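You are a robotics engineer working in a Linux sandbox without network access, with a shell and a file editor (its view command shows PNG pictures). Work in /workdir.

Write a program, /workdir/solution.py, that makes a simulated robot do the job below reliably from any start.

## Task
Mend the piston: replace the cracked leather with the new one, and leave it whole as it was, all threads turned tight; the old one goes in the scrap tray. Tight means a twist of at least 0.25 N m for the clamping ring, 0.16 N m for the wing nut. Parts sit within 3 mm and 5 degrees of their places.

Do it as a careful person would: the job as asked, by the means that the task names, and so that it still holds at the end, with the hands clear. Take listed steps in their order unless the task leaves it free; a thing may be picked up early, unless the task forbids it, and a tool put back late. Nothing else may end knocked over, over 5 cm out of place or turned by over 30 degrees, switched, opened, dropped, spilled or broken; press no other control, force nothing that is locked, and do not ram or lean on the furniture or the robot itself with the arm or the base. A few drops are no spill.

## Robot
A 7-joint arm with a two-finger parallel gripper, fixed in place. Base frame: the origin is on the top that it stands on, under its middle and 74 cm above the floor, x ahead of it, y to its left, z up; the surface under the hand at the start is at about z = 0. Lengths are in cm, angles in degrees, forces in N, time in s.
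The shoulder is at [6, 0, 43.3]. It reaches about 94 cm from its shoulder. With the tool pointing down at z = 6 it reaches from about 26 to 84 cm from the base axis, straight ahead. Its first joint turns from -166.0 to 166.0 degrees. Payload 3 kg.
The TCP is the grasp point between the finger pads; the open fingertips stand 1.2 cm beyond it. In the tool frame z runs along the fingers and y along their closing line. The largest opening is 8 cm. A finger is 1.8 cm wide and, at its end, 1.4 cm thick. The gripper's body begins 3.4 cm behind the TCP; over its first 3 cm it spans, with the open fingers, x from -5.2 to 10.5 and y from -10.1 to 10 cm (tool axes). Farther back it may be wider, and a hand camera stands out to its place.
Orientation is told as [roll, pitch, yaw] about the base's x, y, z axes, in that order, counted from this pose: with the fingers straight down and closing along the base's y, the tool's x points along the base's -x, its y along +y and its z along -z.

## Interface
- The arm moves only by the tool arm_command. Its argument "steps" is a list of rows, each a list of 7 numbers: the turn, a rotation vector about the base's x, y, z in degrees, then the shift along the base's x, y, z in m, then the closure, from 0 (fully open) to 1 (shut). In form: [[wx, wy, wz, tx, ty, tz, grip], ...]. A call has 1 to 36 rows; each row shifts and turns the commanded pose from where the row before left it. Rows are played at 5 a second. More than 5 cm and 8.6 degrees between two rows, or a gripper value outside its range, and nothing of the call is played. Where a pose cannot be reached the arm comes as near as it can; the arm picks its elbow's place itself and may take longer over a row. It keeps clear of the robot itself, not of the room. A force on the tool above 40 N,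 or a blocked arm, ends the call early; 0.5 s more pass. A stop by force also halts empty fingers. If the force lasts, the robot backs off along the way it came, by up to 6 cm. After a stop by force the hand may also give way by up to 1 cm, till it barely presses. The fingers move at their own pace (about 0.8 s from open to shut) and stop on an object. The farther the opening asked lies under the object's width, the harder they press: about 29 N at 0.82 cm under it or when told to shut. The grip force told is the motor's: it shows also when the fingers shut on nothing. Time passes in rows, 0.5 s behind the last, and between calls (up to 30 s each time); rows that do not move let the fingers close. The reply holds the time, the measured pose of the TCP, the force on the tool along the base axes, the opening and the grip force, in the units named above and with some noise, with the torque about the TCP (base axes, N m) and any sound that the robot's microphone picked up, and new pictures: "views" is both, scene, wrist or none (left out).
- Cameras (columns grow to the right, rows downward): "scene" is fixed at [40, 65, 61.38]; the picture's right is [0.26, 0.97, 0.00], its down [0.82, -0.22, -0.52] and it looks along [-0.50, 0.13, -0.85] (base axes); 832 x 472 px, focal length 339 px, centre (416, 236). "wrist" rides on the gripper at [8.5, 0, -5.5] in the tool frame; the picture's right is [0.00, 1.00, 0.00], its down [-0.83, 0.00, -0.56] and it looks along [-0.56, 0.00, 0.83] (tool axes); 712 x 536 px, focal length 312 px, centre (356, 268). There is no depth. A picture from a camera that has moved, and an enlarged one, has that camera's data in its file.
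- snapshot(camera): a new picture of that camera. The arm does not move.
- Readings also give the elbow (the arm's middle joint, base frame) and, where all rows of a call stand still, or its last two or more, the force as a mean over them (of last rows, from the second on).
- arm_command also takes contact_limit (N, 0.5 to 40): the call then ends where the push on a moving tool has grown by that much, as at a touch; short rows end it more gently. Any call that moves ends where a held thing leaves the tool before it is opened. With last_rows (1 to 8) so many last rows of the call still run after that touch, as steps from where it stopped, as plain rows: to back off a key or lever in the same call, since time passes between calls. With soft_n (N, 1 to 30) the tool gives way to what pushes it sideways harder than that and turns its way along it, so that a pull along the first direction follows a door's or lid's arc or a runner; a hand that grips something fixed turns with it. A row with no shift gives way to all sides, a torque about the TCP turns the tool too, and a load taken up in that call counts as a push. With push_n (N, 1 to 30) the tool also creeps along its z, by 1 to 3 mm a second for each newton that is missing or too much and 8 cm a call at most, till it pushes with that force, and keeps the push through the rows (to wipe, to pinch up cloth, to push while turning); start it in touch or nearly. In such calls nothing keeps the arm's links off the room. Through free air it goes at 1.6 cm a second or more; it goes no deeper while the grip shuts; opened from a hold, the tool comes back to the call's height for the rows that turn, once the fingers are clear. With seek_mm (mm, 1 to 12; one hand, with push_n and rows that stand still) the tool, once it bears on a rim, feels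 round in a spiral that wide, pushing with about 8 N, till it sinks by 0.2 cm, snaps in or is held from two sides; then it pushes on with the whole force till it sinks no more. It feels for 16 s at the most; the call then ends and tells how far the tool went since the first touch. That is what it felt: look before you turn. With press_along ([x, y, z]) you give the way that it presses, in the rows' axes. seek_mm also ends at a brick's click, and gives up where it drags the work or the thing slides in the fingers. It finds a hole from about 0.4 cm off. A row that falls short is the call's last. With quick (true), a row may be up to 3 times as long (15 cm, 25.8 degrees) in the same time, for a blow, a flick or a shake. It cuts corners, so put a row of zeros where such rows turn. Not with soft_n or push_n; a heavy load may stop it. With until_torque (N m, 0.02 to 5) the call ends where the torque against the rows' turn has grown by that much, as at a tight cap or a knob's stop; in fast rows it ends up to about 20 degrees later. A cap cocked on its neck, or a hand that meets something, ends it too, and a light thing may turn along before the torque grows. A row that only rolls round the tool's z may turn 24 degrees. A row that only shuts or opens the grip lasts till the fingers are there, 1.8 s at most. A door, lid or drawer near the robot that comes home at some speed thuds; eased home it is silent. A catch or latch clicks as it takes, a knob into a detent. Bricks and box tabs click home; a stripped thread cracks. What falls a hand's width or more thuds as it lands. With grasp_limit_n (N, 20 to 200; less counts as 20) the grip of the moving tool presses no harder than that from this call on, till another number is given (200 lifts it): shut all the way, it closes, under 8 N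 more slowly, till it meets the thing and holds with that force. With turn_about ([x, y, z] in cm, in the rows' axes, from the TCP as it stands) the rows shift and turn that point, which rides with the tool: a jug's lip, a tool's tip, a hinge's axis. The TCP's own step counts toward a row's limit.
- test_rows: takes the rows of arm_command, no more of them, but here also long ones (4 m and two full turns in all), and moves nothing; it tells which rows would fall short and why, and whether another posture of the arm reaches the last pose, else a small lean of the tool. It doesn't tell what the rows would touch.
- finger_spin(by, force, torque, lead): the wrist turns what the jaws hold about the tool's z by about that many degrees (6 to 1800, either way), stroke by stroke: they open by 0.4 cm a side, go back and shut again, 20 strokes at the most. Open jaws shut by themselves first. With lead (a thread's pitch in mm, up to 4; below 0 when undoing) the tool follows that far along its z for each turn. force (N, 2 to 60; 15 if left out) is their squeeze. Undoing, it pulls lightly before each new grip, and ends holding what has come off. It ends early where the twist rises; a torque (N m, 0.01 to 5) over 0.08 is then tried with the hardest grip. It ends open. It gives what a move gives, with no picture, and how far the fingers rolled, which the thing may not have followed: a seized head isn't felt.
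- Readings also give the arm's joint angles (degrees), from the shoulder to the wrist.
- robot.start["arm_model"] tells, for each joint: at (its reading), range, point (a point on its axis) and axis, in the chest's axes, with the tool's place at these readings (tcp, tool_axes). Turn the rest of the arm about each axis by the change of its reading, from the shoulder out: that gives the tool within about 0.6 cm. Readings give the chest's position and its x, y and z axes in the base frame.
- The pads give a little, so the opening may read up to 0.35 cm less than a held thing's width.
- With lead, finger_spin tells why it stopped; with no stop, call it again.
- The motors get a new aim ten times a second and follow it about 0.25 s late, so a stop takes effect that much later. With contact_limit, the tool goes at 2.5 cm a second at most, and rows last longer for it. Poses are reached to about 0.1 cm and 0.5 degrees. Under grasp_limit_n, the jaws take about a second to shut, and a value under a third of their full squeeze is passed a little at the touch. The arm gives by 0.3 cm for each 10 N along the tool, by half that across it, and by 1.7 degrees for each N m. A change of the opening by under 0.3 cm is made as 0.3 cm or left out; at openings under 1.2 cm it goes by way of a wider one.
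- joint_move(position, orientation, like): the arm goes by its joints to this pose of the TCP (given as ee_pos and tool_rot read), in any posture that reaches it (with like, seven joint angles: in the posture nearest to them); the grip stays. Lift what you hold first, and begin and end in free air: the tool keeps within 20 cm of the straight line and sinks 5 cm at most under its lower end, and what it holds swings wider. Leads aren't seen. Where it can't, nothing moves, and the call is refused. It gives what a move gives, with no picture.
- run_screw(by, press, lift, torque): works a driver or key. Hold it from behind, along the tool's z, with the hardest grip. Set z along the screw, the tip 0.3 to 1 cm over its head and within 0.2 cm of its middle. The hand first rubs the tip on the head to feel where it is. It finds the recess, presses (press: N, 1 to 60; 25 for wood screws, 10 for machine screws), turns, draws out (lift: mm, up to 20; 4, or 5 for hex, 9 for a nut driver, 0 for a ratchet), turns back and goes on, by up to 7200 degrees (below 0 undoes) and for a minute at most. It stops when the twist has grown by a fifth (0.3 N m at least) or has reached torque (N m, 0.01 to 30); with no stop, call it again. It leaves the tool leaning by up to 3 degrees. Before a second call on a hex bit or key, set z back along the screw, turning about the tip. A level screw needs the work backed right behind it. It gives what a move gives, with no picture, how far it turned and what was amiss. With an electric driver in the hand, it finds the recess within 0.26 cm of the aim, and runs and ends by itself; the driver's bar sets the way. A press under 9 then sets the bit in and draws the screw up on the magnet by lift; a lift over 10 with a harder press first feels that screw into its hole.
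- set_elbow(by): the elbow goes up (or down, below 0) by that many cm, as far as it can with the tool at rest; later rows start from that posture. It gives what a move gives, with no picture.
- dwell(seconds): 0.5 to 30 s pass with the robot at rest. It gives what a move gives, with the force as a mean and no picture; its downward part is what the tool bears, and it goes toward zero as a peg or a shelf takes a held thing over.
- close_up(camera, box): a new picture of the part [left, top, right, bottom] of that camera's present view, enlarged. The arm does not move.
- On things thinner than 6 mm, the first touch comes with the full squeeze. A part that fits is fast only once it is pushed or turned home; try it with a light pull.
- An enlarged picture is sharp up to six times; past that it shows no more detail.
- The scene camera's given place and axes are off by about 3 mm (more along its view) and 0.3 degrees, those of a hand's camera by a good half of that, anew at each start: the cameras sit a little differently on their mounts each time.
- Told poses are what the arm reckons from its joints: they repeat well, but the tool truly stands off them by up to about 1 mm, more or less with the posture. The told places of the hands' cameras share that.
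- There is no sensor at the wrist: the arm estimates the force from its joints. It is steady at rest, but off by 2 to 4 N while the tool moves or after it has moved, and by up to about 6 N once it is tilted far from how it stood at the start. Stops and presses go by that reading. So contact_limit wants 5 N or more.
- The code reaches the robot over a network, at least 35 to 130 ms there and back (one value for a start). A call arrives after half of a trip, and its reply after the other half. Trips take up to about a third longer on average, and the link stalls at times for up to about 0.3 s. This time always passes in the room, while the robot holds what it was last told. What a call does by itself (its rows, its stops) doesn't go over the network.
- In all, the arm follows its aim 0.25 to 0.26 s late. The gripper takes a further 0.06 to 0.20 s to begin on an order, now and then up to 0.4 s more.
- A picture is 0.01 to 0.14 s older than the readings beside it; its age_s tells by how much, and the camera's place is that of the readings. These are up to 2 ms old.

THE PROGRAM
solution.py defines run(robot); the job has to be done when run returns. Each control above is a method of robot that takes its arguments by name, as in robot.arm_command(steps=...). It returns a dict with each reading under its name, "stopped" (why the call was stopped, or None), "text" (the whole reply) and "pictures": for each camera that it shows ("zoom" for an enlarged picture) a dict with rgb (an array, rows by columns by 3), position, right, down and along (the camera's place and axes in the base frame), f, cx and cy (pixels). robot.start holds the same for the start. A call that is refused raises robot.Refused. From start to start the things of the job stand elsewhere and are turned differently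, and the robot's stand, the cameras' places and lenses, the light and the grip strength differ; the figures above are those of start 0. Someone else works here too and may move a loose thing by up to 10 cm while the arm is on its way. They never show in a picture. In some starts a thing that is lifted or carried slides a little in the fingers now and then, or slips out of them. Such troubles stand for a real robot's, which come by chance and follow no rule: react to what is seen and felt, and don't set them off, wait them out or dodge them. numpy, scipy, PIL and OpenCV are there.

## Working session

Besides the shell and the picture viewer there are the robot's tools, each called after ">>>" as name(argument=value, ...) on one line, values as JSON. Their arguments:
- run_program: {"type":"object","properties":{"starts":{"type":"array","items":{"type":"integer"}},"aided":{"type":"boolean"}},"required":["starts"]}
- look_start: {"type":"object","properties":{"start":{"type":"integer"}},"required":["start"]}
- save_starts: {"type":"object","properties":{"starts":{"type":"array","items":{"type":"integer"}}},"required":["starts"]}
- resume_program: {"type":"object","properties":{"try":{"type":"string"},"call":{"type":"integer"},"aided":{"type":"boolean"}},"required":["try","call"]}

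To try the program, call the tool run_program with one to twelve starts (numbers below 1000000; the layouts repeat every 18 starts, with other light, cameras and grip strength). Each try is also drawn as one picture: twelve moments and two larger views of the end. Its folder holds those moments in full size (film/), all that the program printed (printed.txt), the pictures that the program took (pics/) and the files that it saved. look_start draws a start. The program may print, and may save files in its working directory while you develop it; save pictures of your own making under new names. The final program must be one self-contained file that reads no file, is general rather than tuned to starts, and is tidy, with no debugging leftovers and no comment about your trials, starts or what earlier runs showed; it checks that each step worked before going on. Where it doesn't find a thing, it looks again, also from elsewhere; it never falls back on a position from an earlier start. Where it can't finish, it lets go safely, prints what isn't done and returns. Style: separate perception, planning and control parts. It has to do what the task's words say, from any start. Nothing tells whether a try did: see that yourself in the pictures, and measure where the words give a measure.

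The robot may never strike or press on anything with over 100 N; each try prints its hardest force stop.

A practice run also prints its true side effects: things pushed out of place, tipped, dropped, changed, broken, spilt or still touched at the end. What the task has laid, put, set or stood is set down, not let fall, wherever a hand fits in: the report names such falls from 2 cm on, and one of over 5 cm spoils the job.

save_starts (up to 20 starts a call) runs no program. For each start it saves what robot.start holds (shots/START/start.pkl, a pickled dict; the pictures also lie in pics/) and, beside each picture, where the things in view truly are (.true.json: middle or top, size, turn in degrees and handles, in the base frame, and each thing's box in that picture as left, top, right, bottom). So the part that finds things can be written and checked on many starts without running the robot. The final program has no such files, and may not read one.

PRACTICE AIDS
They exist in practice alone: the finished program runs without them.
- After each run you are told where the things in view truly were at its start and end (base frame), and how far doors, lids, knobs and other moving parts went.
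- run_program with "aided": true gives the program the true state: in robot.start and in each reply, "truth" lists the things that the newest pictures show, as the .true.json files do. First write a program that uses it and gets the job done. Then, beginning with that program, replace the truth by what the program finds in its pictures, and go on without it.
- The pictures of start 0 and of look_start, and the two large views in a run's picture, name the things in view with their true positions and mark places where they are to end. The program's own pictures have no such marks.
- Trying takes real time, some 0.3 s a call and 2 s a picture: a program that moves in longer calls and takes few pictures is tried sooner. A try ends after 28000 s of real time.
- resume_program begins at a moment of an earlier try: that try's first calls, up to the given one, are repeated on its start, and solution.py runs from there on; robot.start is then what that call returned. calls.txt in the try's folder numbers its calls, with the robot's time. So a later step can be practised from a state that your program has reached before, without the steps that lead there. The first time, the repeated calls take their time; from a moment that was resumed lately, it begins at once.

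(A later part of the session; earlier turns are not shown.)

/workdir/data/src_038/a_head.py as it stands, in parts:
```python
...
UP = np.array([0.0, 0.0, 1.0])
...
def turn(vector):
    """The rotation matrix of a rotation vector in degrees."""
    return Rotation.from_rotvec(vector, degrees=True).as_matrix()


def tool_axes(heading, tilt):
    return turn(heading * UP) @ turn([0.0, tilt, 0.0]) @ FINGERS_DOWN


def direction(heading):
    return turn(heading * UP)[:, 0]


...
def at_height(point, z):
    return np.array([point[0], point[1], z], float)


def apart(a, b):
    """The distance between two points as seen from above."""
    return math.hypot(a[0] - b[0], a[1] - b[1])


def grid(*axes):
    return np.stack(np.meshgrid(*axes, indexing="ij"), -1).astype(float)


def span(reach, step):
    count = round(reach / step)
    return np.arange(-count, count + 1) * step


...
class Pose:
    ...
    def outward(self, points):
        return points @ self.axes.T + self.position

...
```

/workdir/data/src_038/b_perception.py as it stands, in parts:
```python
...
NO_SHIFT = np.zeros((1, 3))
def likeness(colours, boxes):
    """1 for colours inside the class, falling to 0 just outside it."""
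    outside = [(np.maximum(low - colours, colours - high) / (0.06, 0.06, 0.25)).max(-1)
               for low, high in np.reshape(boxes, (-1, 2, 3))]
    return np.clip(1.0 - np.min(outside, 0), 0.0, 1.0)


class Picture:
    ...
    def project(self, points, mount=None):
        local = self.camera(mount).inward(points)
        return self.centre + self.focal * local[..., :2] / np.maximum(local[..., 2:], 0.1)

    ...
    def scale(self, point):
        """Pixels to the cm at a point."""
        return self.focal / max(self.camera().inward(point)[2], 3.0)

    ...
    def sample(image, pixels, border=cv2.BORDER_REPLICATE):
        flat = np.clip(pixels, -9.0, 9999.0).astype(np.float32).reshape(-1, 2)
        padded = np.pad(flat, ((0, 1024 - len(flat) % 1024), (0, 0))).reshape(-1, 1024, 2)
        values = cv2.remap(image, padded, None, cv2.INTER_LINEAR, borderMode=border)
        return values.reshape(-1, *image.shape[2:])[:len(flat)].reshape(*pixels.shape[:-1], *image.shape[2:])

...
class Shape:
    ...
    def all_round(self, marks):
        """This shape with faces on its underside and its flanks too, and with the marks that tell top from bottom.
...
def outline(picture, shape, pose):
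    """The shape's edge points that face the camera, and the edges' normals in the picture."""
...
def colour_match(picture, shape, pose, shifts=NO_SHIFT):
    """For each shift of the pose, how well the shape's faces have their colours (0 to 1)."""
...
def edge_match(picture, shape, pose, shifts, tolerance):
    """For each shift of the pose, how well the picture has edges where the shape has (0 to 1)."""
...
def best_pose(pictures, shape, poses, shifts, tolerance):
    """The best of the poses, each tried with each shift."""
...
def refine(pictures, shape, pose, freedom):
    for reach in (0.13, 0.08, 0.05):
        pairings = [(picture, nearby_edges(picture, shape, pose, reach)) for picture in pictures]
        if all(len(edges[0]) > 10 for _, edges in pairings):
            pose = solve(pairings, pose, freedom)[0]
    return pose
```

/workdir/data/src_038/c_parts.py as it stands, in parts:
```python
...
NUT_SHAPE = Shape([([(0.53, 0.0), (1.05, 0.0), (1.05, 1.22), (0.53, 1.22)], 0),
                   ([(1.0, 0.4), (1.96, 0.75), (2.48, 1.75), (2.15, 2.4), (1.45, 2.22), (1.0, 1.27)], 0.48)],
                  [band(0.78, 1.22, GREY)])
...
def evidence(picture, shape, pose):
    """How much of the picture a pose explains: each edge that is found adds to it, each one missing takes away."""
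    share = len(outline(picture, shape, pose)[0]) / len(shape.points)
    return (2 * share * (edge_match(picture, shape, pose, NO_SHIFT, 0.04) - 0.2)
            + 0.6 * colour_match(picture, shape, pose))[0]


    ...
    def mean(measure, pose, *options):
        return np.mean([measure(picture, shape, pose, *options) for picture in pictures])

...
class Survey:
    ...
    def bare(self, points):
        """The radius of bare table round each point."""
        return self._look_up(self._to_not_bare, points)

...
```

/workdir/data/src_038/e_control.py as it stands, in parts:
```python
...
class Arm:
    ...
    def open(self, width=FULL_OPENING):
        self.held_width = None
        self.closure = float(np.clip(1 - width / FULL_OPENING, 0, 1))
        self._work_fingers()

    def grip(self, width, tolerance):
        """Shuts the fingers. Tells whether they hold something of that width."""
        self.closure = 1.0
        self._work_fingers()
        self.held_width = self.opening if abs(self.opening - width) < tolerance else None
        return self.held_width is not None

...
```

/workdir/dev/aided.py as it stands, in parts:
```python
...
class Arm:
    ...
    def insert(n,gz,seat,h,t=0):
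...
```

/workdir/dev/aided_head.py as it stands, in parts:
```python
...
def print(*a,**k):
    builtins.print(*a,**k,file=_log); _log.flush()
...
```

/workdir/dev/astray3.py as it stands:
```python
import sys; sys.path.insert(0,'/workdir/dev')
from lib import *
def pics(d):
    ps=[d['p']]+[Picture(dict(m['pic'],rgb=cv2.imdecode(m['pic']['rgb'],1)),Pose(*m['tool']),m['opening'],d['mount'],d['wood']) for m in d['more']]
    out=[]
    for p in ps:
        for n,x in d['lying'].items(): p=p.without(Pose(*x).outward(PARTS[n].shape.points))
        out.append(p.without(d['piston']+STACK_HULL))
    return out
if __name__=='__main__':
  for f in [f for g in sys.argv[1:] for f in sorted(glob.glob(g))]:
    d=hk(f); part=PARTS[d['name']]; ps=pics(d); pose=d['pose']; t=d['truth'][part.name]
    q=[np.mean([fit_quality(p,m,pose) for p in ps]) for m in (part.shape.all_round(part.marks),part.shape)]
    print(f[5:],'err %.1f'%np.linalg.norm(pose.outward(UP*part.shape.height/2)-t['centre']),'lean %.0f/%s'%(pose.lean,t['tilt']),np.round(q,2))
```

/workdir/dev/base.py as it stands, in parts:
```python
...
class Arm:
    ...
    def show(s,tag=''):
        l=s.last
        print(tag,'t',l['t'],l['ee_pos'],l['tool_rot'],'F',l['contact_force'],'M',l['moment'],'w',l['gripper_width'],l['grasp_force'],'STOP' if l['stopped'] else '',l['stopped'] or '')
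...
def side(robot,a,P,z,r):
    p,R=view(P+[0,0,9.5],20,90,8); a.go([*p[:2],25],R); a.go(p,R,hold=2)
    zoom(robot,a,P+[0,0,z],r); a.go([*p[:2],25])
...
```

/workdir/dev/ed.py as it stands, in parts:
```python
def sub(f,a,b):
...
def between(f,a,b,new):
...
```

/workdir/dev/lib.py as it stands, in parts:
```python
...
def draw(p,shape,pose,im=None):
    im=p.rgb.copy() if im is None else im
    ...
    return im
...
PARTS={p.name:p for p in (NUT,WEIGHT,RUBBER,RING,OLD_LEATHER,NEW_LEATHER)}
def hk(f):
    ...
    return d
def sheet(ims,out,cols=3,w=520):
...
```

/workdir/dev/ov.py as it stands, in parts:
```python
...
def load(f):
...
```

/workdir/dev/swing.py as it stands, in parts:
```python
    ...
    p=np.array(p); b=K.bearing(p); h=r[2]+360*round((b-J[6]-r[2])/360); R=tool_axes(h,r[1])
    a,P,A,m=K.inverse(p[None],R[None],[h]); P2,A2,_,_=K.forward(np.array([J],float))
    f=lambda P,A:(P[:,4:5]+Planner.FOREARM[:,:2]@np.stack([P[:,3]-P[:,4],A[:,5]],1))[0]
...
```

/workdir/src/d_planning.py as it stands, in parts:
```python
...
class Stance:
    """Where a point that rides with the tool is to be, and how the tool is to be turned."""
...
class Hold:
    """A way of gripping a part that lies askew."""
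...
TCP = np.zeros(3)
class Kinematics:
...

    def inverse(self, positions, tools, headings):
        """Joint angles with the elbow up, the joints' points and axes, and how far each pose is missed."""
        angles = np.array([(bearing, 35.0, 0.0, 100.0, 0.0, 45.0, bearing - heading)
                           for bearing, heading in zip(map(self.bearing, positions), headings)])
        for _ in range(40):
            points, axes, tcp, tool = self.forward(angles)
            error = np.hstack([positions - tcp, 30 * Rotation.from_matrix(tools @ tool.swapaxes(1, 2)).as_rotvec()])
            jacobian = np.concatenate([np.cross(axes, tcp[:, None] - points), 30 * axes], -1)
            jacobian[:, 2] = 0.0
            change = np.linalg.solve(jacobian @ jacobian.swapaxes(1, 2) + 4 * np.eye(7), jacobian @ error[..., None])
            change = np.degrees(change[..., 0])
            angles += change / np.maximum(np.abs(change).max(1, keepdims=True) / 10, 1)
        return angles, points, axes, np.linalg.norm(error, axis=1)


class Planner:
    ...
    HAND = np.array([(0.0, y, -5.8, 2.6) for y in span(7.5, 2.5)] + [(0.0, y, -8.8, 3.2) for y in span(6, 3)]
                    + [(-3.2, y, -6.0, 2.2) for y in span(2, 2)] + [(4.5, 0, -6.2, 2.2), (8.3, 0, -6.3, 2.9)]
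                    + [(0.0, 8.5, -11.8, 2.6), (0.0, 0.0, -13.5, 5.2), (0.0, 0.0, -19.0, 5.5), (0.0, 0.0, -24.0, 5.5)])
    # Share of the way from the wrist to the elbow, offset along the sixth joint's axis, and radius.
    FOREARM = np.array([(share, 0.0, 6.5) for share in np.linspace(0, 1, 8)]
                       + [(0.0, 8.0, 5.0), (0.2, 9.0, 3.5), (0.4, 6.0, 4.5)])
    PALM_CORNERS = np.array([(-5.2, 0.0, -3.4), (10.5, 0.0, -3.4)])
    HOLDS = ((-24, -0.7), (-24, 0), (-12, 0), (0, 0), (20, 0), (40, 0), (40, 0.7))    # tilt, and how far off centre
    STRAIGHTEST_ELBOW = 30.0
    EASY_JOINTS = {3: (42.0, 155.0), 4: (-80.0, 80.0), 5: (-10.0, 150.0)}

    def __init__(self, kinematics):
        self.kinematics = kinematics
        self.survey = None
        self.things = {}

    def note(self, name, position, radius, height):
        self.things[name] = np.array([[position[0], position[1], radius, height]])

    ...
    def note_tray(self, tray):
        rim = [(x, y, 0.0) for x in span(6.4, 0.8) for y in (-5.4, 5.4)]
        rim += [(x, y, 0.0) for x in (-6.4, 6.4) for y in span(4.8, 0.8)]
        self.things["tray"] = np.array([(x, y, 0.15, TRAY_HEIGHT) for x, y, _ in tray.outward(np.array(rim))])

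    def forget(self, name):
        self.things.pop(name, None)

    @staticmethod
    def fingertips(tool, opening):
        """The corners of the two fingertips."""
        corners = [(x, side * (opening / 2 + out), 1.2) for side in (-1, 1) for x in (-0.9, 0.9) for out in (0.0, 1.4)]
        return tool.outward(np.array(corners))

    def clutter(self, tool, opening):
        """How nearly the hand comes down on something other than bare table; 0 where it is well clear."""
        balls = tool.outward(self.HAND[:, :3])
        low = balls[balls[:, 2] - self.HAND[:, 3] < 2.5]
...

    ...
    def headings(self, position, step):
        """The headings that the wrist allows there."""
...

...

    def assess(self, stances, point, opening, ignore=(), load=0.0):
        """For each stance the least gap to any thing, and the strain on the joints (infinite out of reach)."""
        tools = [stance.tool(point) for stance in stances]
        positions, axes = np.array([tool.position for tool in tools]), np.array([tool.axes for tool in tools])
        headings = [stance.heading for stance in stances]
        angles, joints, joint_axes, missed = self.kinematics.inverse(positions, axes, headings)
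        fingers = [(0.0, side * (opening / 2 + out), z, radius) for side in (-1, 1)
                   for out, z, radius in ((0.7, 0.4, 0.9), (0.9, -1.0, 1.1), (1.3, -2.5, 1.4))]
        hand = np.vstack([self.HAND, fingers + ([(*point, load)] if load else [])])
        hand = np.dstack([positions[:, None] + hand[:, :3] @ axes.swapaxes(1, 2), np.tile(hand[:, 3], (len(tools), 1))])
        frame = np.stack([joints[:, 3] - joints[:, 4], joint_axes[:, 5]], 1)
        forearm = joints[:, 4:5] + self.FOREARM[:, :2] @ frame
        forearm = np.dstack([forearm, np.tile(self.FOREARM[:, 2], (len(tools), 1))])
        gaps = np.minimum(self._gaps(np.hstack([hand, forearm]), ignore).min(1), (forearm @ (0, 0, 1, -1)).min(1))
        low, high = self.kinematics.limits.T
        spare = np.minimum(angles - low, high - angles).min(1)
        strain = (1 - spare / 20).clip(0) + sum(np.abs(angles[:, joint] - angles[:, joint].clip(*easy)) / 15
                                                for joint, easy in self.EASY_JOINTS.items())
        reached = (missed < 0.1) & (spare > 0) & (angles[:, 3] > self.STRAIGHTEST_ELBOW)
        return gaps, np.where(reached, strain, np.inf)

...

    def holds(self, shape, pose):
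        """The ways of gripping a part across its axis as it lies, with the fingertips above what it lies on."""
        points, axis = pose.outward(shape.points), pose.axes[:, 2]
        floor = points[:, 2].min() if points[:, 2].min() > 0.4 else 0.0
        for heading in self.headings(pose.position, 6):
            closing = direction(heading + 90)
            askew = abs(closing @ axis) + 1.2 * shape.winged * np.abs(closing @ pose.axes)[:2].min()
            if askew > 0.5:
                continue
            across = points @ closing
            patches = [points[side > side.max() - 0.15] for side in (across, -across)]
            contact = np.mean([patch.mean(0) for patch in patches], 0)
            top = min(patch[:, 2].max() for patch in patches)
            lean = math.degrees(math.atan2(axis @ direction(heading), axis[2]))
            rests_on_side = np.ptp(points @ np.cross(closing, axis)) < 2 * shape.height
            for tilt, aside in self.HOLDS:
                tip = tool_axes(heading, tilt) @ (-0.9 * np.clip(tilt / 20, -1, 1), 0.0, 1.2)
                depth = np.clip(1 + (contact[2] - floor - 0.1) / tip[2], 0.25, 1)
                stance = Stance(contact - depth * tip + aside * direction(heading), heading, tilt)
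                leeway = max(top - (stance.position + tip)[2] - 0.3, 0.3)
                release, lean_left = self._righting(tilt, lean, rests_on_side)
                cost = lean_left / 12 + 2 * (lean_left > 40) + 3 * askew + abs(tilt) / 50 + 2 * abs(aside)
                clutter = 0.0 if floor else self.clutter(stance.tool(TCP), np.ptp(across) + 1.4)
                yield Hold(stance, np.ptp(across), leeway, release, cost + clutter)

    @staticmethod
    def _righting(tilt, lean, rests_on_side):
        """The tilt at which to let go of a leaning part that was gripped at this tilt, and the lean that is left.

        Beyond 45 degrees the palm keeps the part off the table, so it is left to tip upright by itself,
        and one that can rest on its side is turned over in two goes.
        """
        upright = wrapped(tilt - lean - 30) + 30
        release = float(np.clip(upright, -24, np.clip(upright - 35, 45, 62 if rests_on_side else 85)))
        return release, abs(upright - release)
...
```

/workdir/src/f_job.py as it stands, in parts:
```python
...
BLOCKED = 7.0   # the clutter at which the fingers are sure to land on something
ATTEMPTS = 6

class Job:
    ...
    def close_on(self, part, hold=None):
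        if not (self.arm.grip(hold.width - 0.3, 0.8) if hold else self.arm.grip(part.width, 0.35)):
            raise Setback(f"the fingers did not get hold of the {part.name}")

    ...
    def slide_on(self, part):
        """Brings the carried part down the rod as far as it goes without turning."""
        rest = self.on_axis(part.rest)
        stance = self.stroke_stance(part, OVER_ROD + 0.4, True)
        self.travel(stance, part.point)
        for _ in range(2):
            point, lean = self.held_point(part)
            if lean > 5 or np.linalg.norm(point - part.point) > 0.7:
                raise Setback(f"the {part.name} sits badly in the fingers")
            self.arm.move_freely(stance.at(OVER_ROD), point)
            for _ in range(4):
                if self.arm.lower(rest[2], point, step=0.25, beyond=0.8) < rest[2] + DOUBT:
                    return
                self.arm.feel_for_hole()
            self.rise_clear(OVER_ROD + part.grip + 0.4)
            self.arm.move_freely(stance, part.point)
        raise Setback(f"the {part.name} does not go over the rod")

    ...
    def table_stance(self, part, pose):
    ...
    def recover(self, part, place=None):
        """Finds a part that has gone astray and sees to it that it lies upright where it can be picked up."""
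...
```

```bash
cd /workdir; grep -n "def pics" -A8 dev/astray3.py; cat > /tmp/v.py <<'EOF'
import sys; sys.path.insert(0,'/workdir/dev')
from astray3 import *
d=hk('runs/039_start76/cap_587_locate_astray_nut.pkl'); ps=pics(d); print(d['args'],d['truth']['wing nut'],d['piston'])
ims=[]
for p in ps:
    im=draw(p,NUT_SHAPE,d['pose']); im[p.open_view==0]//=3; ims.append(im)
sheet(ims,'pics/show.png',cols=2,w=712)
S=pickle.load(open('runs/039_start76/survey.pkl','rb')); c=S['corner']
np.set_printoptions(precision=1,linewidth=220); i,j=int(50-c[0]),int(-4-c[1]); print(c[:2]+(i,j)); print(S['bare'][i:i+12,j:j+11])
EOF
python3 /tmp/v.py; grep -B3 -A3 "^56[01] " runs/039_start76/log.txt | cut -c1-250
```

```text
3:def pics(d):
4-    ps=[d['p']]+[Picture(dict(m['pic'],rgb=cv2.imdecode(m['pic']['rgb'],1)),Pose(*m['tool']),m['opening'],d['mount'],d['wood']) for m in d['more']]
5-    out=[]
6-    for p in ps:
7-        for n,x in d['lying'].items(): p=p.without(Pose(*x).outward(PARTS[n].shape.points))
8-        out.append(p.without(d['piston']+STACK_HULL))
9-    return out
10-if __name__=='__main__':
11-  for f in [f for g in sys.argv[1:] for f in sorted(glob.glob(g))]:
[array([56.091,  2.051,  1.   ]), ((0, 0, 0), (180, 0, 0), (90, 0, 0), (122, 0, 0), (0, 113, 0))] {'name': 'wing nut', 'centre': [55.6, 1.8, 0.9], 'size': [5.0, 2.0, 2.4], 'yaw': -161.0, 'tilt': 122, 'foot_top_z': [-0.6, 2.3]} [52.091  8.051  0.077]
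557 lower<reach_down<pick_up t 1012.1 [56.65, -8.22, 1.42] [0.1, -0.1, 0.2] F [2.1, 0.7, 0.5] Mz 0.02 w 3.99 J [-16, 47, 4, 124, -19, 9, 5]   
558 grip<close_on<pick_up t 1013.3 [56.64, -8.22, 1.41] [0.1, -0.1, 0.2] F [2.1, 0.7, 0.5] Mz 0.01 w 1.93 J [-16, 47, 4, 124, -19, 9, 5] held [0.14, 0.02, 0.21] z1.2 y-179.0 t0  
559 rise<pick_up<fit t 1015.5 [56.62, -8.22, 4.88] [0.1, 0.0, 0.2] F [1.0, 0.2, -0.6] Mz 0.0 w 1.93 J [-18, 42, 6, 127, -18, 12, 4] held [0.12, 0.02, 0.18] z4.7 y-179.0 t0  
560 move_freely<_travel<slide_on t 1017.3 [56.61, -8.23, 19.37] [0.1, -0.1, 0.2] F [1.5, 1.0, -0.3] Mz 0.05 w 0.0 J [-25, 19, 14, 135, -10, 27, -2] held [1.01, 9.9, 18.49] z0.9 y-161.0 t116  in row 6: the held thing left the tool; the commanded pose 
  !!SETBACK the part slipped from the fingers [55.6, 1.7, 0.9] yaw -161.0 tilt 116
561 open<free_hand<_attempt t 1018.3 [56.61, -8.22, 19.38] [0.1, -0.1, 0.2] F [1.5, 1.0, -0.1] Mz 0.07 w 1.01 J [-25, 19, 14, 135, -10, 27, -2]   
STEP fit wing nut
562 move_freely<travel<_travel t 1020.3 [52.06, 8.11, 19.39] [-0.3, 0.2, 11.1] F [1.9, -0.9, 0.9] Mz -0.04 w 1.01 J [-12, 14, 20, 143, -13, 24, 8]   
563 move_freely<travel<_travel t 1021.3 [52.12, 8.02, 17.57] [0.2, -0.3, 11.1] F [1.8, 0.5, 1.4] Mz 0.01 w 1.01 J [-11, 17, 19, 143, -15, 21, 9]   Traceback (most recent call last):
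  File "/tmp/v.py", line 6, in <module>
    im=draw(p,NUT_SHAPE,d['pose']); im[p.open_view==0]//=3; ims.append(im)
  File "/workdir/dev/lib.py", line 9, in draw
    im=p.rgb.copy() if im is None else im
       ^^^^^
AttributeError: 'Picture' object has no attribute 'rgb'
```

View /workdir/pics/show.png

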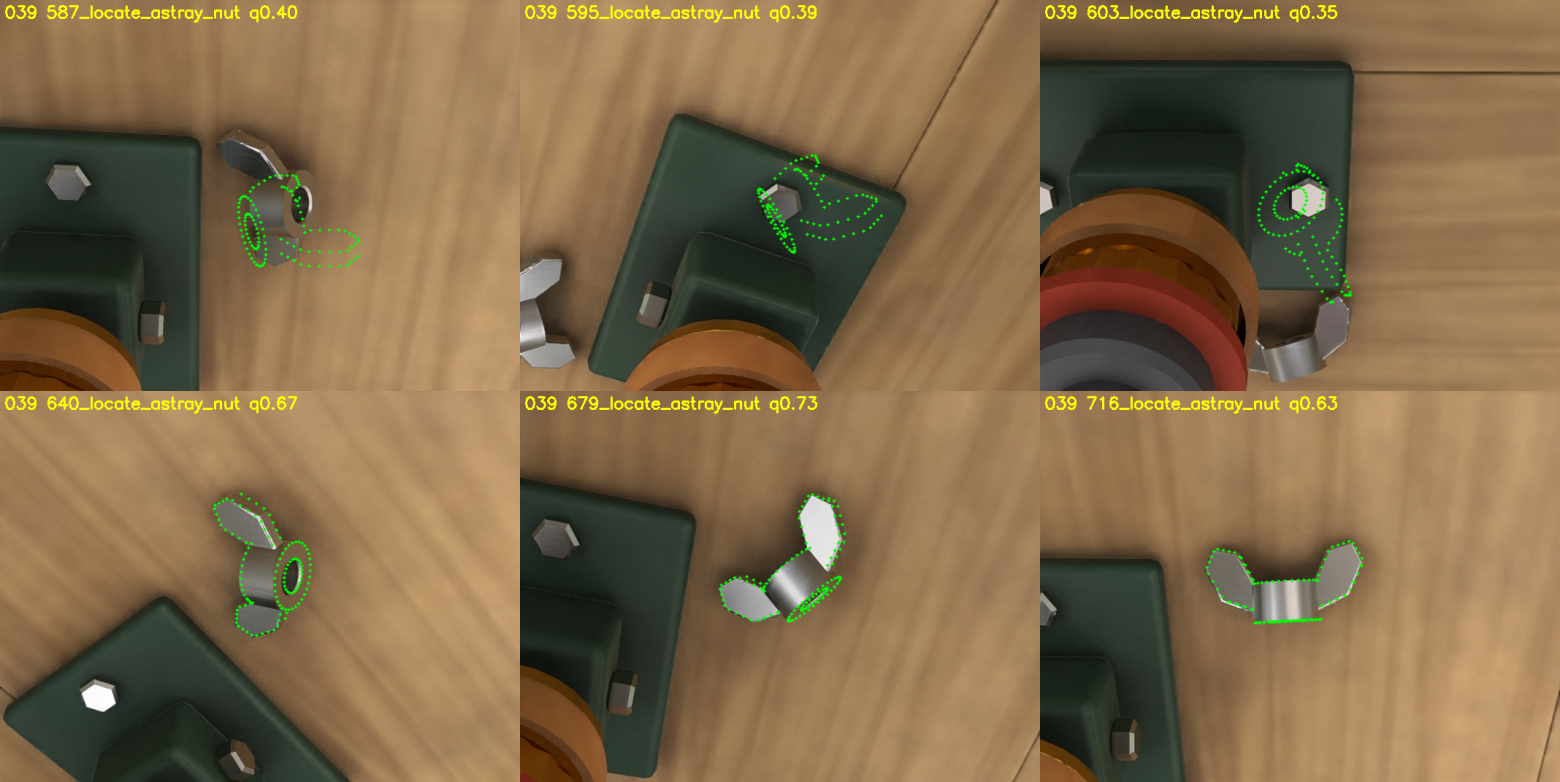

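```bash
cd /workdir; sed -i "s/^for p in ps:/ps[1].rgb=cv2.imdecode(d['more'][0]['pic']['rgb'],1)\nfor p in ps:/" /tmp/v.py; python3 /tmp/v.py
```

```text
[array([56.091,  2.051,  1.   ]), ((0, 0, 0), (180, 0, 0), (90, 0, 0), (122, 0, 0), (0, 113, 0))] {'name': 'wing nut', 'centre': [55.6, 1.8, 0.9], 'size': [5.0, 2.0, 2.4], 'yaw': -161.0, 'tilt': 122, 'foot_top_z': [-0.6, 2.3]} [52.091  8.051  0.077]
[49.  -4.8]
[[ 8.5  7.5  6.5  5.5  4.5  3.5  2.5  1.5  0.5 -0.5 -0.5]
 [ 8.5  7.5  6.5  5.5  4.5  3.5  2.5  1.5  0.5 -0.5 -0.5]
 [ 8.5  7.5  6.5  5.5  4.5  3.5  2.5  1.5  0.5 -0.5 -0.5]
 [ 8.5  7.5  6.5  5.5  4.5  3.5  2.5  1.5  0.5 -0.5 -0.5]
 [ 8.5  7.5  6.5  5.5  4.5  3.5  2.5  1.5  0.5 -0.5 -0.5]
 [ 8.5  7.5  6.5  5.5  4.5  3.5  2.5  1.5  0.5 -0.5 -0.5]
 [ 8.5  7.5  6.5  5.5  4.5  3.5  2.5  1.5  0.5 -0.5 -0.5]
 [ 8.5  7.5  6.5  5.5  4.5  3.5  2.5  1.5  0.5 -0.5 -0.5]
 [ 8.6  7.6  6.6  5.6  4.6  3.6  2.7  1.7  0.9  0.5 -0.5]
 [ 8.7  7.7  6.8  5.8  4.9  4.   3.1  2.3  1.7  0.9  0.5]
 [ 9.   8.   7.1  6.2  5.3  4.5  3.7  3.1  2.3  1.7  1.5]
 [ 9.3  8.4  7.6  6.7  5.9  5.2  4.5  3.7  3.1  2.7  2.5]]
```

View /workdir/pics/show.png

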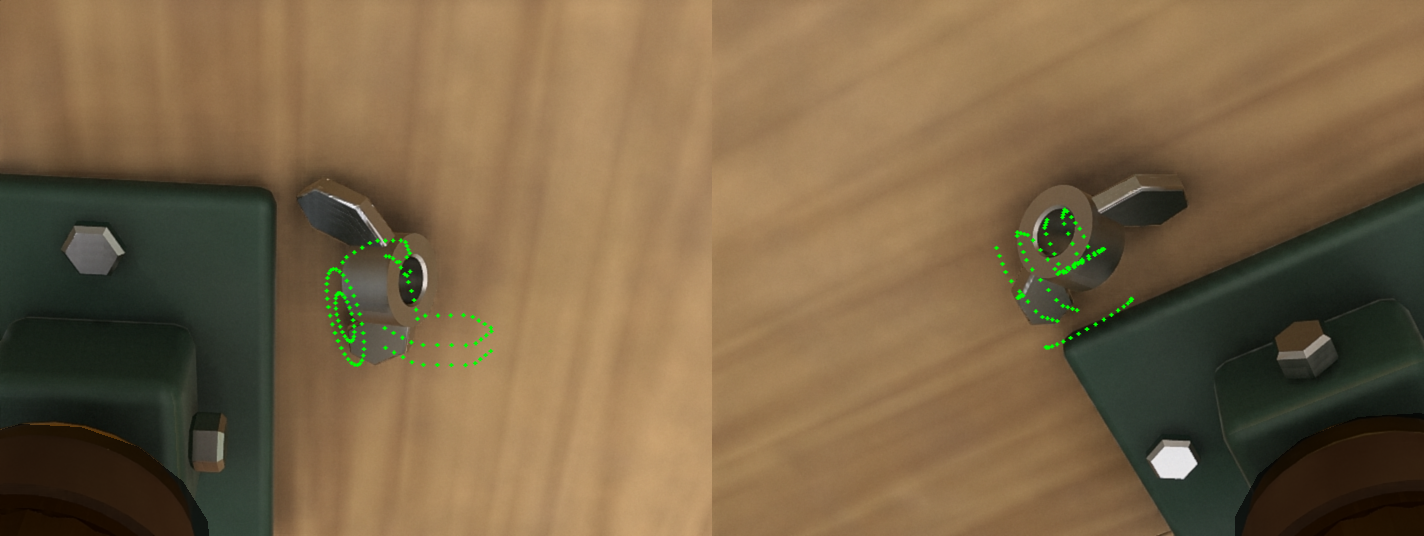

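```bash
cd /workdir; cat > /tmp/v.py <<'EOF'
import sys; sys.path.insert(0,'/workdir/dev')
from astray3 import *
d=hk('runs/039_start76/cap_587_locate_astray_nut.pkl'); ps=pics(d); around=d['args'][0]; shape=NUT_SHAPE.all_round(())
tipped=turn([122,0,0]); z=((shape.middle - shape.points) @ tipped[2]).max()
sh=grid(span(3.0,0.2),span(3.0,0.2),[0.0]).reshape(-1,3)
out=[]
for k in range(30):
    ax=turn(12*k*UP)@tipped; pose=Pose(at_height(around,z)-ax@shape.middle,ax)
    e=sum(edge_match(p,shape,pose,sh,0.2) for p in ps); c=sum(colour_match(p,shape,pose,sh) for p in ps); s=e+0.3*c; i=s.argmax()
    pose=Pose(pose.position+sh[i],ax); fr=[0.3,0.3,0.1,0,0,6.]
    p2=best_pose(ps,shape,[pose],grid(*[span(r,0.1) for r in fr[:3]]),0.08); p2=refine(ps,shape,refine(ps,shape,p2,fr),fr)
    print(12*k,np.round([s[i],e[i],c[i]],2),pose.outward(shape.middle).round(1),'->',round(p2.yaw),p2.outward(shape.middle).round(1),round(np.mean([evidence(p,shape,p2) for p in ps]),2),round(np.mean([edge_match(p,shape,p2,NO_SHIFT,0.04) for p in ps]),2))
print(np.mean([evidence(p,shape,d['pose']) for p in ps]))
EOF
python3 /tmp/v.py
```

```text
0 [1.15 0.81 1.14] [56.5  1.7  0.9] -> -1 [56.5  1.9  0.9] 0.29 0.19
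12 [1.14 0.85 0.99] [54.9  1.3  0.9] -> 13 [55.1  1.4  0.7] 0.27 0.19
24 [1.11 0.98 0.43] [55.3  2.7  0.9] -> 24 [55.2  2.7  0.8] 0.2 0.26
36 [1.11 0.86 0.84] [55.9  1.7  0.9] -> 36 [55.8  1.6  1. ] 0.27 0.2
48 [1.1  0.84 0.88] [55.9  1.1  0.9] -> 50 [55.9  1.1  0.9] 0.31 0.23
60 [1.23 0.89 1.12] [56.1  1.3  0.9] -> 63 [56.   1.3  1. ] 0.34 0.25
72 [1.23 0.88 1.14] [56.1  1.3  0.9] -> 69 [55.9  1.1  0.9] 0.37 0.23
84 [1.14 0.8  1.15] [56.5  1.3  0.9] -> 85 [56.4  1.4  0.9] 0.35 0.22
96 [1.16 0.8  1.18] [57.3  1.7  0.9] -> 98 [57.3  1.6  0.8] 0.32 0.19
108 [1.12 0.84 0.92] [56.3  1.7  0.9] -> 108 [56.5  1.6  1. ] 0.32 0.23
120 [1.12 0.83 0.97] [57.1  2.1  0.9] -> 117 [57.1  2.   0.7] 0.31 0.21
132 [1.11 0.81 0.97] [55.9  2.1  0.9] -> 131 [55.9  2.   0.8] 0.29 0.21
144 [1.14 0.84 1.  ] [55.5  2.5  0.9] -> 144 [55.8  2.1  0.9] 0.31 0.21
156 [1.22 0.86 1.17] [55.5  2.3  0.9] -> 155 [55.7  2.2  1. ] 0.34 0.21
168 [1.28 0.95 1.11] [55.3  2.7  0.9] -> 171 [55.4  2.8  0.8] 0.33 0.25
180 [1.34 0.93 1.37] [55.3  2.3  0.9] -> -179 [55.4  2.2  1. ] 0.45 0.25
192 [1.38 1.13 0.83] [55.7  2.1  0.9] -> -163 [55.7  1.9  0.8] 0.48 0.48
204 [1.37 1.16 0.69] [55.7  2.1  0.9] -> -161 [55.7  1.9  0.9] 0.54 0.53
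216 [1.39 1.02 1.24] [55.7  2.3  0.9] -> -145 [55.7  2.3  0.9] 0.44 0.28
228 [1.31 0.93 1.28] [55.7  2.1  0.9] -> -132 [55.7  2.3  0.8] 0.41 0.22
240 [1.28 0.97 1.03] [56.1  3.1  0.9] -> -121 [56.2  2.9  0.8] 0.36 0.26
252 [1.21 0.9  1.03] [56.1  2.9  0.9] -> -109 [55.9  2.7  0.8] 0.32 0.21
264 [1.16 0.87 0.97] [55.9  2.7  0.9] -> -97 [55.8  2.6  0.8] 0.31 0.21
276 [1.16 0.91 0.83] [56.3  2.9  0.9] -> -88 [56.3  2.8  1. ] 0.24 0.22
288 [1.12 0.93 0.65] [56.5  2.3  0.9] -> -71 [56.5  2.4  0.7] 0.22 0.22
300 [1.12 0.88 0.79] [56.3  2.5  0.9] -> -59 [56.6  2.2  0.7] 0.23 0.23
312 [1.15 0.82 1.11] [55.3  0.9  0.9] -> -48 [55.5  1.   0.8] 0.33 0.21
324 [1.15 0.87 0.92] [55.7  1.3  0.9] -> -37 [55.8  1.3  0.9] 0.32 0.23
336 [1.24 0.92 1.08] [55.9  1.3  0.9] -> -22 [55.8  1.3  0.8] 0.36 0.24
348 [1.18 0.86 1.06] [56.1  1.3  0.9] -> -12 [56.   1.2  0.7] 0.36 0.23
0.5220428806777621
```

```bash
cd /workdir; for n in nut ring weight rubber new cracked; do echo $n $(ls runs/03[2-9]*/cap_*astray_$n.pkl 2>/dev/null | wc -l); done; ls runs/0*/cap_*astray_nut.pkl | cut -d/ -f2 | cut -c1-3 | uniq -c | tr '\n' ' '
```

```text
nut 305
ring 22
weight 28
rubber 18
new 19
cracked 14
     24 031     142 032     101 034      23 035      17 036       2 038      20 039 
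```

```bash
cd /workdir; cat > dev/astray5.py <<'EOF'
import sys; sys.path.insert(0,'/workdir/dev')
from astray3 import *
from multiprocessing import Pool
cv2.setNumThreads(1)
def bp(pictures, shape, poses, shifts, tolerance, ws):
    shifts = shifts.reshape(-1, 3)
    e=np.array([sum(edge_match(p, shape, pose, shifts, tolerance) for p in pictures) for pose in poses])
    c=np.array([sum(colour_match(p, shape, pose, shifts) for p in pictures) for pose in poses])
    out=[]
    for w in ws:
        i,j=np.unravel_index((e+w*c).argmax(),e.shape); out.append((i,j,Pose(poses[i].position+shifts[j],poses[i].axes)))
    return out
WS=(0.3,0.15,0.05)
def one(f):
    d=hk(f); part=PARTS[d['name']]; pictures=pics(d); t=d['truth'][part.name]; around=[a for a in d['args'] if isinstance(a,np.ndarray)][0]
    shape=part.shape.all_round(part.marks); rests=part.rests
    def poses_about(middle, tipped):
        count = 30 if shape.winged else max(round(24 * math.hypot(*tipped[:2, 2])), 1)
        return [Pose(middle - axes @ shape.middle, axes) for axes in [turn(360 * index / count * UP) @ tipped for index in range(count)]]
    def alike(picture):
        image = (likeness(picture.colour, shape.colour) * picture.open_view).astype(np.float32)
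        inner, outer = (cv2.GaussianBlur(image, (0, 0), share * shape.radius * picture.scale(around)) for share in (0.55, 1.3))
        return picture.sample(inner - outer, picture.project(cells))
    found=[]
    def fitted(poses, shifts, freedom, rest):
        done={}
        for w,(i,j,pose) in zip(WS,bp(pictures, shape, poses, shifts, 0.2, WS)):
            if (i,j) not in done:
                pose = best_pose(pictures, shape, [pose], grid(*[span(reach, 0.1) for reach in freedom[:3]]), 0.08)
                pose = refine(pictures, shape, refine(pictures, shape, pose, freedom), freedom)
                sh=np.array([len(outline(p, shape, pose)[0]) / len(shape.points) for p in pictures]); e=np.array([edge_match(p,shape,pose,NO_SHIFT,0.04)[0] for p in pictures])
                done[i,j]=dict(rest=rest,ev=np.mean(2*sh*(e-0.2)),e=e.mean(),c=np.mean([colour_match(p,shape,pose)[0] for p in pictures]),err=np.linalg.norm(pose.outward(UP*part.shape.height/2)-t['centre']),lean=pose.lean)
            found.append(dict(done[i,j],w=w))
    cells = at_height(around, 2.0) + grid(span(2.4, 0.2), span(2.4, 0.2), span(1.4, 0.2)).reshape(-1, 3)
    middle = cells[sum(map(alike, pictures)).argmax()]
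    for lean in range(0, max(90, np.max(rests)) + 1, 15):
        fitted(poses_about(middle, turn([lean, 0.0, 0.0])), grid(*[span(0.9, 0.3)] * 3), [0.3] * 3 + [6.0] * 3,0)
    for tipped in turn(rests):
        fitted(poses_about(at_height(around, ((shape.middle - shape.points) @ tipped[2]).max()), tipped), grid(span(3.0, 0.2), span(3.0, 0.2), [0.0]), [0.3, 0.3, 0.1, 0, 0, 6.0 * shape.winged],1)
    return dict(f=f,name=part.name,off=apart(around,t['centre']),tilt=t['tilt'],found=found)
if __name__=='__main__':
    fs=[]; seen=set()
    for f in sorted(glob.glob('runs/03[2-9]*/cap_*astray_*.pkl')):
        d=pickle.load(open(f,'rb')); t=d['truth'][d['name']]; around=[a for a in d['args'] if isinstance(a,np.ndarray)][0]
        key=(f.split('/')[1],tuple(np.round(np.array(t['centre'])/2)),t['tilt'],apart(around,t['centre'])>4.5)
        if key in seen or 'more' not in d or not d['more']: continue
        seen.add(key); fs.append(f)
    print(len(fs),flush=True)
    with Pool(2) as p: R=p.map(one,fs,1)
    pickle.dump(R,open('data/astray5.pkl','wb'))
EOF
nohup python3 dev/astray5.py > data/astray5.log 2>&1 &
sleep 45; cat data/astray5.log
```

```text
187
```

```bash
cd /workdir; cat > /tmp/e.py <<'EOF'
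import sys; sys.path.insert(0,'/workdir/dev')
from ed import *
sub('d','''    def inverse(self, positions, tools, headings):
        """Joint angles with the elbow up, the joints' points and axes, and how far each pose is missed."""
        angles = np.array([(bearing, 35.0, 0.0, 100.0, 0.0, 45.0, bearing - heading)
                           for bearing, heading in zip(map(self.bearing, positions), headings)])
''','''    def inverse(self, positions, tools, headings, swing=0.0):
        """Joint angles, the joints' points and axes, and how far each pose is missed; the swing is the third joint's."""
        angles = np.array([(bearing, 35.0, 0.0, 100.0, 0.0, 45.0, bearing - heading)
                           for bearing, heading in zip(map(self.bearing, positions), headings)])
        angles[:, 2] = swing
''')
sub('d','''        """Joint angles, the joints' points and axes, and how far each pose is missed; the swing is the third joint's."""''',
'''        """Joint angles with the third at the swing, the joints' points and axes, and how far each pose is missed."""''')
sub('d','''        frame = np.stack([joints[:, 3] - joints[:, 4], joint_axes[:, 5]], 1)
        forearm = joints[:, 4:5] + self.FOREARM[:, :2] @ frame
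        forearm = np.dstack([forearm, np.tile(self.FOREARM[:, 2], (len(tools), 1))])
''','''        forearm = self._forearm(joints, joint_axes)
        swing = np.clip(1.5 * angles[:, 4], -50, 50) * [stance.tilt > self.STEEP for stance in stances]
        if swing.any():
            swung = self.kinematics.inverse(positions, axes, headings, swing)
            forearm = np.hstack([forearm, self._forearm(*swung[1:3])])
''')
sub('d','''    def assess(self, stances''','''    def _forearm(self, joints, joint_axes):
        frame = np.stack([joints[:, 3] - joints[:, 4], joint_axes[:, 5]], 1)
        return np.dstack([joints[:, 4:5] + self.FOREARM[:, :2] @ frame, np.tile(self.FOREARM[:, 2], (len(joints), 1))])

    def assess(self, stances''')
sub('d','''    STRAIGHTEST_ELBOW = 30.0
''','''    STRAIGHTEST_ELBOW = 30.0
    STEEP = 42.0    # beyond this tilt the elbow may swing far down to the side that the hand leans to
''')
between('d','    def holds(self, shape, pose):','    @staticmethod\n    def _righting',
'''    def holds(self, shape, pose):
        """The ways of gripping a part as it lies, with the fingertips above what it lies on.

        A grip across its axis lets the hand right it. One on its ends only serves to fetch it out of a corner.
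        """
        points, axis = pose.outward(shape.points), pose.axes[:, 2]
        floor = points[:, 2].min() if points[:, 2].min() > 0.4 else 0.0
        for heading in self.headings(pose.position, 6):
            ahead, closing = direction(heading), direction(heading + 90)
            askew = abs(closing @ axis) + 1.2 * shape.winged * np.abs(closing @ pose.axes)[:2].min()
            on_ends = abs(closing @ axis) > 0.8 and abs(ahead @ axis) < 0.1
            if askew > 0.5 and not on_ends:
                continue
            gripped = points[np.abs((points - pose.position) @ ahead) < 1.1] if on_ends else points
            across = gripped @ closing
            patches = [gripped[side > side.max() - 0.15] for side in (across, -across)]
            contact = np.mean([patch.mean(0) for patch in patches], 0)
            top = min(patch[:, 2].max() for patch in patches)
            lean = math.degrees(math.atan2(axis @ ahead, axis[2]))
            rests_on_side = np.ptp(points @ np.cross(closing, axis)) < 2 * shape.height
            for tilt, aside in self.HOLDS:
                tip = tool_axes(heading, tilt) @ (-0.9 * np.clip(tilt / 20, -1, 1), 0.0, 1.2)
                depth = np.clip(1 + (contact[2] - floor - 0.1) / tip[2], 0.25, 1)
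                stance = Stance(contact - depth * tip + aside * ahead, heading, tilt)
                leeway = max(top - (stance.position + tip)[2] - 0.3, 0.3)
                release, lean_left = (tilt, 90.0) if on_ends else self._righting(tilt, lean, rests_on_side)
                cost = lean_left / 12 + 2 * (lean_left > 40) + 3 * askew + abs(tilt) / 50 + 2 * abs(aside)
                if not floor:
                    tool, opening = stance.tool(TCP), np.ptp(across) + 1.4
                    lands_on_something = self.survey.bare(self.fingertips(tool, opening)).min() < 0
                    cost += self.clutter(tool, opening) + 12 * lands_on_something
                yield Hold(stance, np.ptp(across), leeway, release, cost)

''')
sub('f','''        for _ in range(4):
            if part not in self.lying:
                self.recover(part)
            elif not self.table_stance(part, self.lying[part]):
''','''        for look in range(4):
            if part not in self.lying:
                self.recover(part)
            elif (self.trouble and not look) or not self.table_stance(part, self.lying[part]):
''')
sub('f','self.arm.grip(hold.width - 0.3, 0.8)','self.arm.grip(hold.width - 0.45, 1.0)')
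sub('f','ATTEMPTS = 6','ATTEMPTS = 10')
EOF
python3 /tmp/e.py; awk 'length>120' src/*.py
sed -i 's/    a,P,A,m=K.inverse(p\[None\],R\[None\],\[h\]);/    a,P,A,m=K.inverse(p[None],R[None],[h]); a,P,A,m=K.inverse(p[None],R[None],[h],np.clip(1.5*a[:,4],-50,50));/' dev/swing.py; python3 dev/swing.py | cut -c1-220 | tail -26
```

```text
035_start8 144 rel -49 tilt 55 reach 51 real [127, 84, 77, 109] model [46, 89, -19, 76] ball shift [ 7. 17. 31.  9. 13.] dz [ 3.  1. -1. -2. -3.]
035_start9 148 rel -50 tilt 85 reach 39 real [7, 95, 27, 100] model [49, 97, -15, 94] ball shift [ 5. 12. 21.  7. 10.] dz [ 2.  6. 10. -2. -1.]
035_start9 412 rel -79 tilt 45 reach 34 real [33, 142, 22, 25] model [50, 136, -69, 51] ball shift [ 9. 18. 30. 12. 17.] dz [ 6. 12. 20.  3.  5.]
036_start1 587 rel 100 tilt 85 reach 39 real [-42, 128, -21, 49] model [-50, 123, 43, 62] ball shift [ 6. 14. 25.  9. 12.] dz [ 5. 11. 19.  9. 12.]
036_start15 140 rel 101 tilt 55 reach 46 real [11, 122, -85, 64] model [-50, 126, 43, 28] ball shift [11. 23. 41. 15. 21.] dz [ 7. 12. 20. 12. 15.]
036_start3 144 rel 70 tilt 61 reach 53 real [-52, 96, 15, 65] model [-50, 95, 12, 65] ball shift [0. 1. 1. 0. 1.] dz [-0. -0. -1. -0. -1.]
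036_start3 377 rel 86 tilt 43 reach 44 real [0, 125, -65, 46] model [-50, 126, 49, 35] ball shift [11. 21. 35. 14. 19.] dz [ 5. 10. 16. 10. 12.]
036_start4 603 rel 78 tilt 83 reach 52 real [9, 84, -59, 106] model [-50, 95, -7, 75] ball shift [ 7. 14. 24.  8. 10.] dz [3. 5. 8. 7. 8.]
036_start4 654 rel 71 tilt 55 reach 47 real [8, 108, -54, 70] model [-50, 111, 22, 54] ball shift [ 6. 16. 29.  9. 13.] dz [ 3.  7. 11.  8. 10.]
036_start7 149 rel 118 tilt 85 reach 41 real [10, 128, -93, 93] model [-50, 138, -22, 24] ball shift [ 5. 16. 37.  3.  9.] dz [-3.  4. 13.  1.  5.]
039_start12 604 rel 105 tilt 85 reach 39 real [-45, 129, -4, 46] model [-50, 125, 36, 53] ball shift [ 4. 10. 20.  7.  9.] dz [ 3.  8. 15.  6.  8.]
039_start15 280 rel 101 tilt 62 reach 40 real [-43, 135, -28, 28] model [-50, 130, 72, 56] ball shift [ 9. 19. 34. 13. 16.] dz [ 7. 15. 25. 11. 15.]
039_start15 302 rel -64 tilt 55 reach 65 real [-26, 45, 65, 99] model [50, 49, -13, 85] ball shift [3. 6. 9. 4. 5.] dz [2. 2. 2. 0. 0.]
039_start15 324 rel 101 tilt 62 reach 40 real [-45, 137, -10, 24] model [-50, 130, 72, 56] ball shift [ 8. 16. 29. 11. 13.] dz [ 6. 13. 22.  8. 12.]
039_start15 345 rel 71 tilt 45 reach 63 real [-52, 76, 23, 63] model [-50, 77, 20, 63] ball shift [1. 1. 1. 1. 1.] dz [ 0. -0. -1.  0. -0.]
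039_start15 444 rel 116 tilt 85 reach 39 real [-13, 130, -79, 74] model [-50, 140, -21, 25] ball shift [ 5. 11. 26.  3.  7.] dz [-3.  3. 12.  1.  4.]
039_start15 683 rel 101 tilt 62 reach 46 real [-28, 123, -58, 44] model [-50, 126, 22, 29] ball shift [ 8. 15. 25. 11. 15.] dz [ 5. 10. 16.  9. 12.]
039_start4 146 rel 57 tilt 62 reach 54 real [17, 75, -51, 97] model [-50, 78, 15, 82] ball shift [ 5. 11. 20.  7.  9.] dz [2. 4. 6. 6. 7.]
039_start67 370 rel 88 tilt 61 reach 55 real [-58, 110, 10, 48] model [-50, 110, -9, 49] ball shift [2. 4. 7. 2. 3.] dz [-1. -3. -5. -2. -3.]
039_start67 650 rel 56 tilt 62 reach 58 real [-35, 63, -3, 88] model [-50, 63, 13, 89] ball shift [1. 2. 4. 1. 2.] dz [0. 1. 3. 1. 2.]
039_start67 671 rel 56 tilt 58 reach 58 real [-42, 68, 6, 83] model [-50, 68, 16, 84] ball shift [1. 2. 3. 1. 2.] dz [1. 1. 2. 1. 1.]
039_start77 318 rel 116 tilt 84 reach 35 real [22, 135, -96, 105] model [-50, 146, -37, 26] ball shift [ 7. 18. 43.  4.  9.] dz [-5.  1. 10.  0.  4.]
039_start77 603 rel 101 tilt 62 reach 40 real [-46, 136, 6, 24] model [-50, 130, 73, 55] ball shift [ 6. 14. 26.  9. 10.] dz [ 5. 12. 20.  7. 10.]
039_start78 327 rel -4 tilt 36 reach 45 real [12, 111, -11, 55] model [4, 111, -2, 55] ball shift [1. 2. 3. 1. 2.] dz [ 0. -0. -0.  1.  1.]
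039_start78 646 rel 41 tilt 62 reach 56 real [4, 58, -30, 103] model [-41, 59, 11, 98] ball shift [3. 6. 9. 4. 5.] dz [1. 2. 3. 3. 3.]
039_start78 668 rel 41 tilt 62 reach 56 real [-19, 59, -10, 98] model [-41, 59, 11, 98] ball shift [2. 3. 5. 2. 3.] dz [1. 2. 2. 2. 2.]
```

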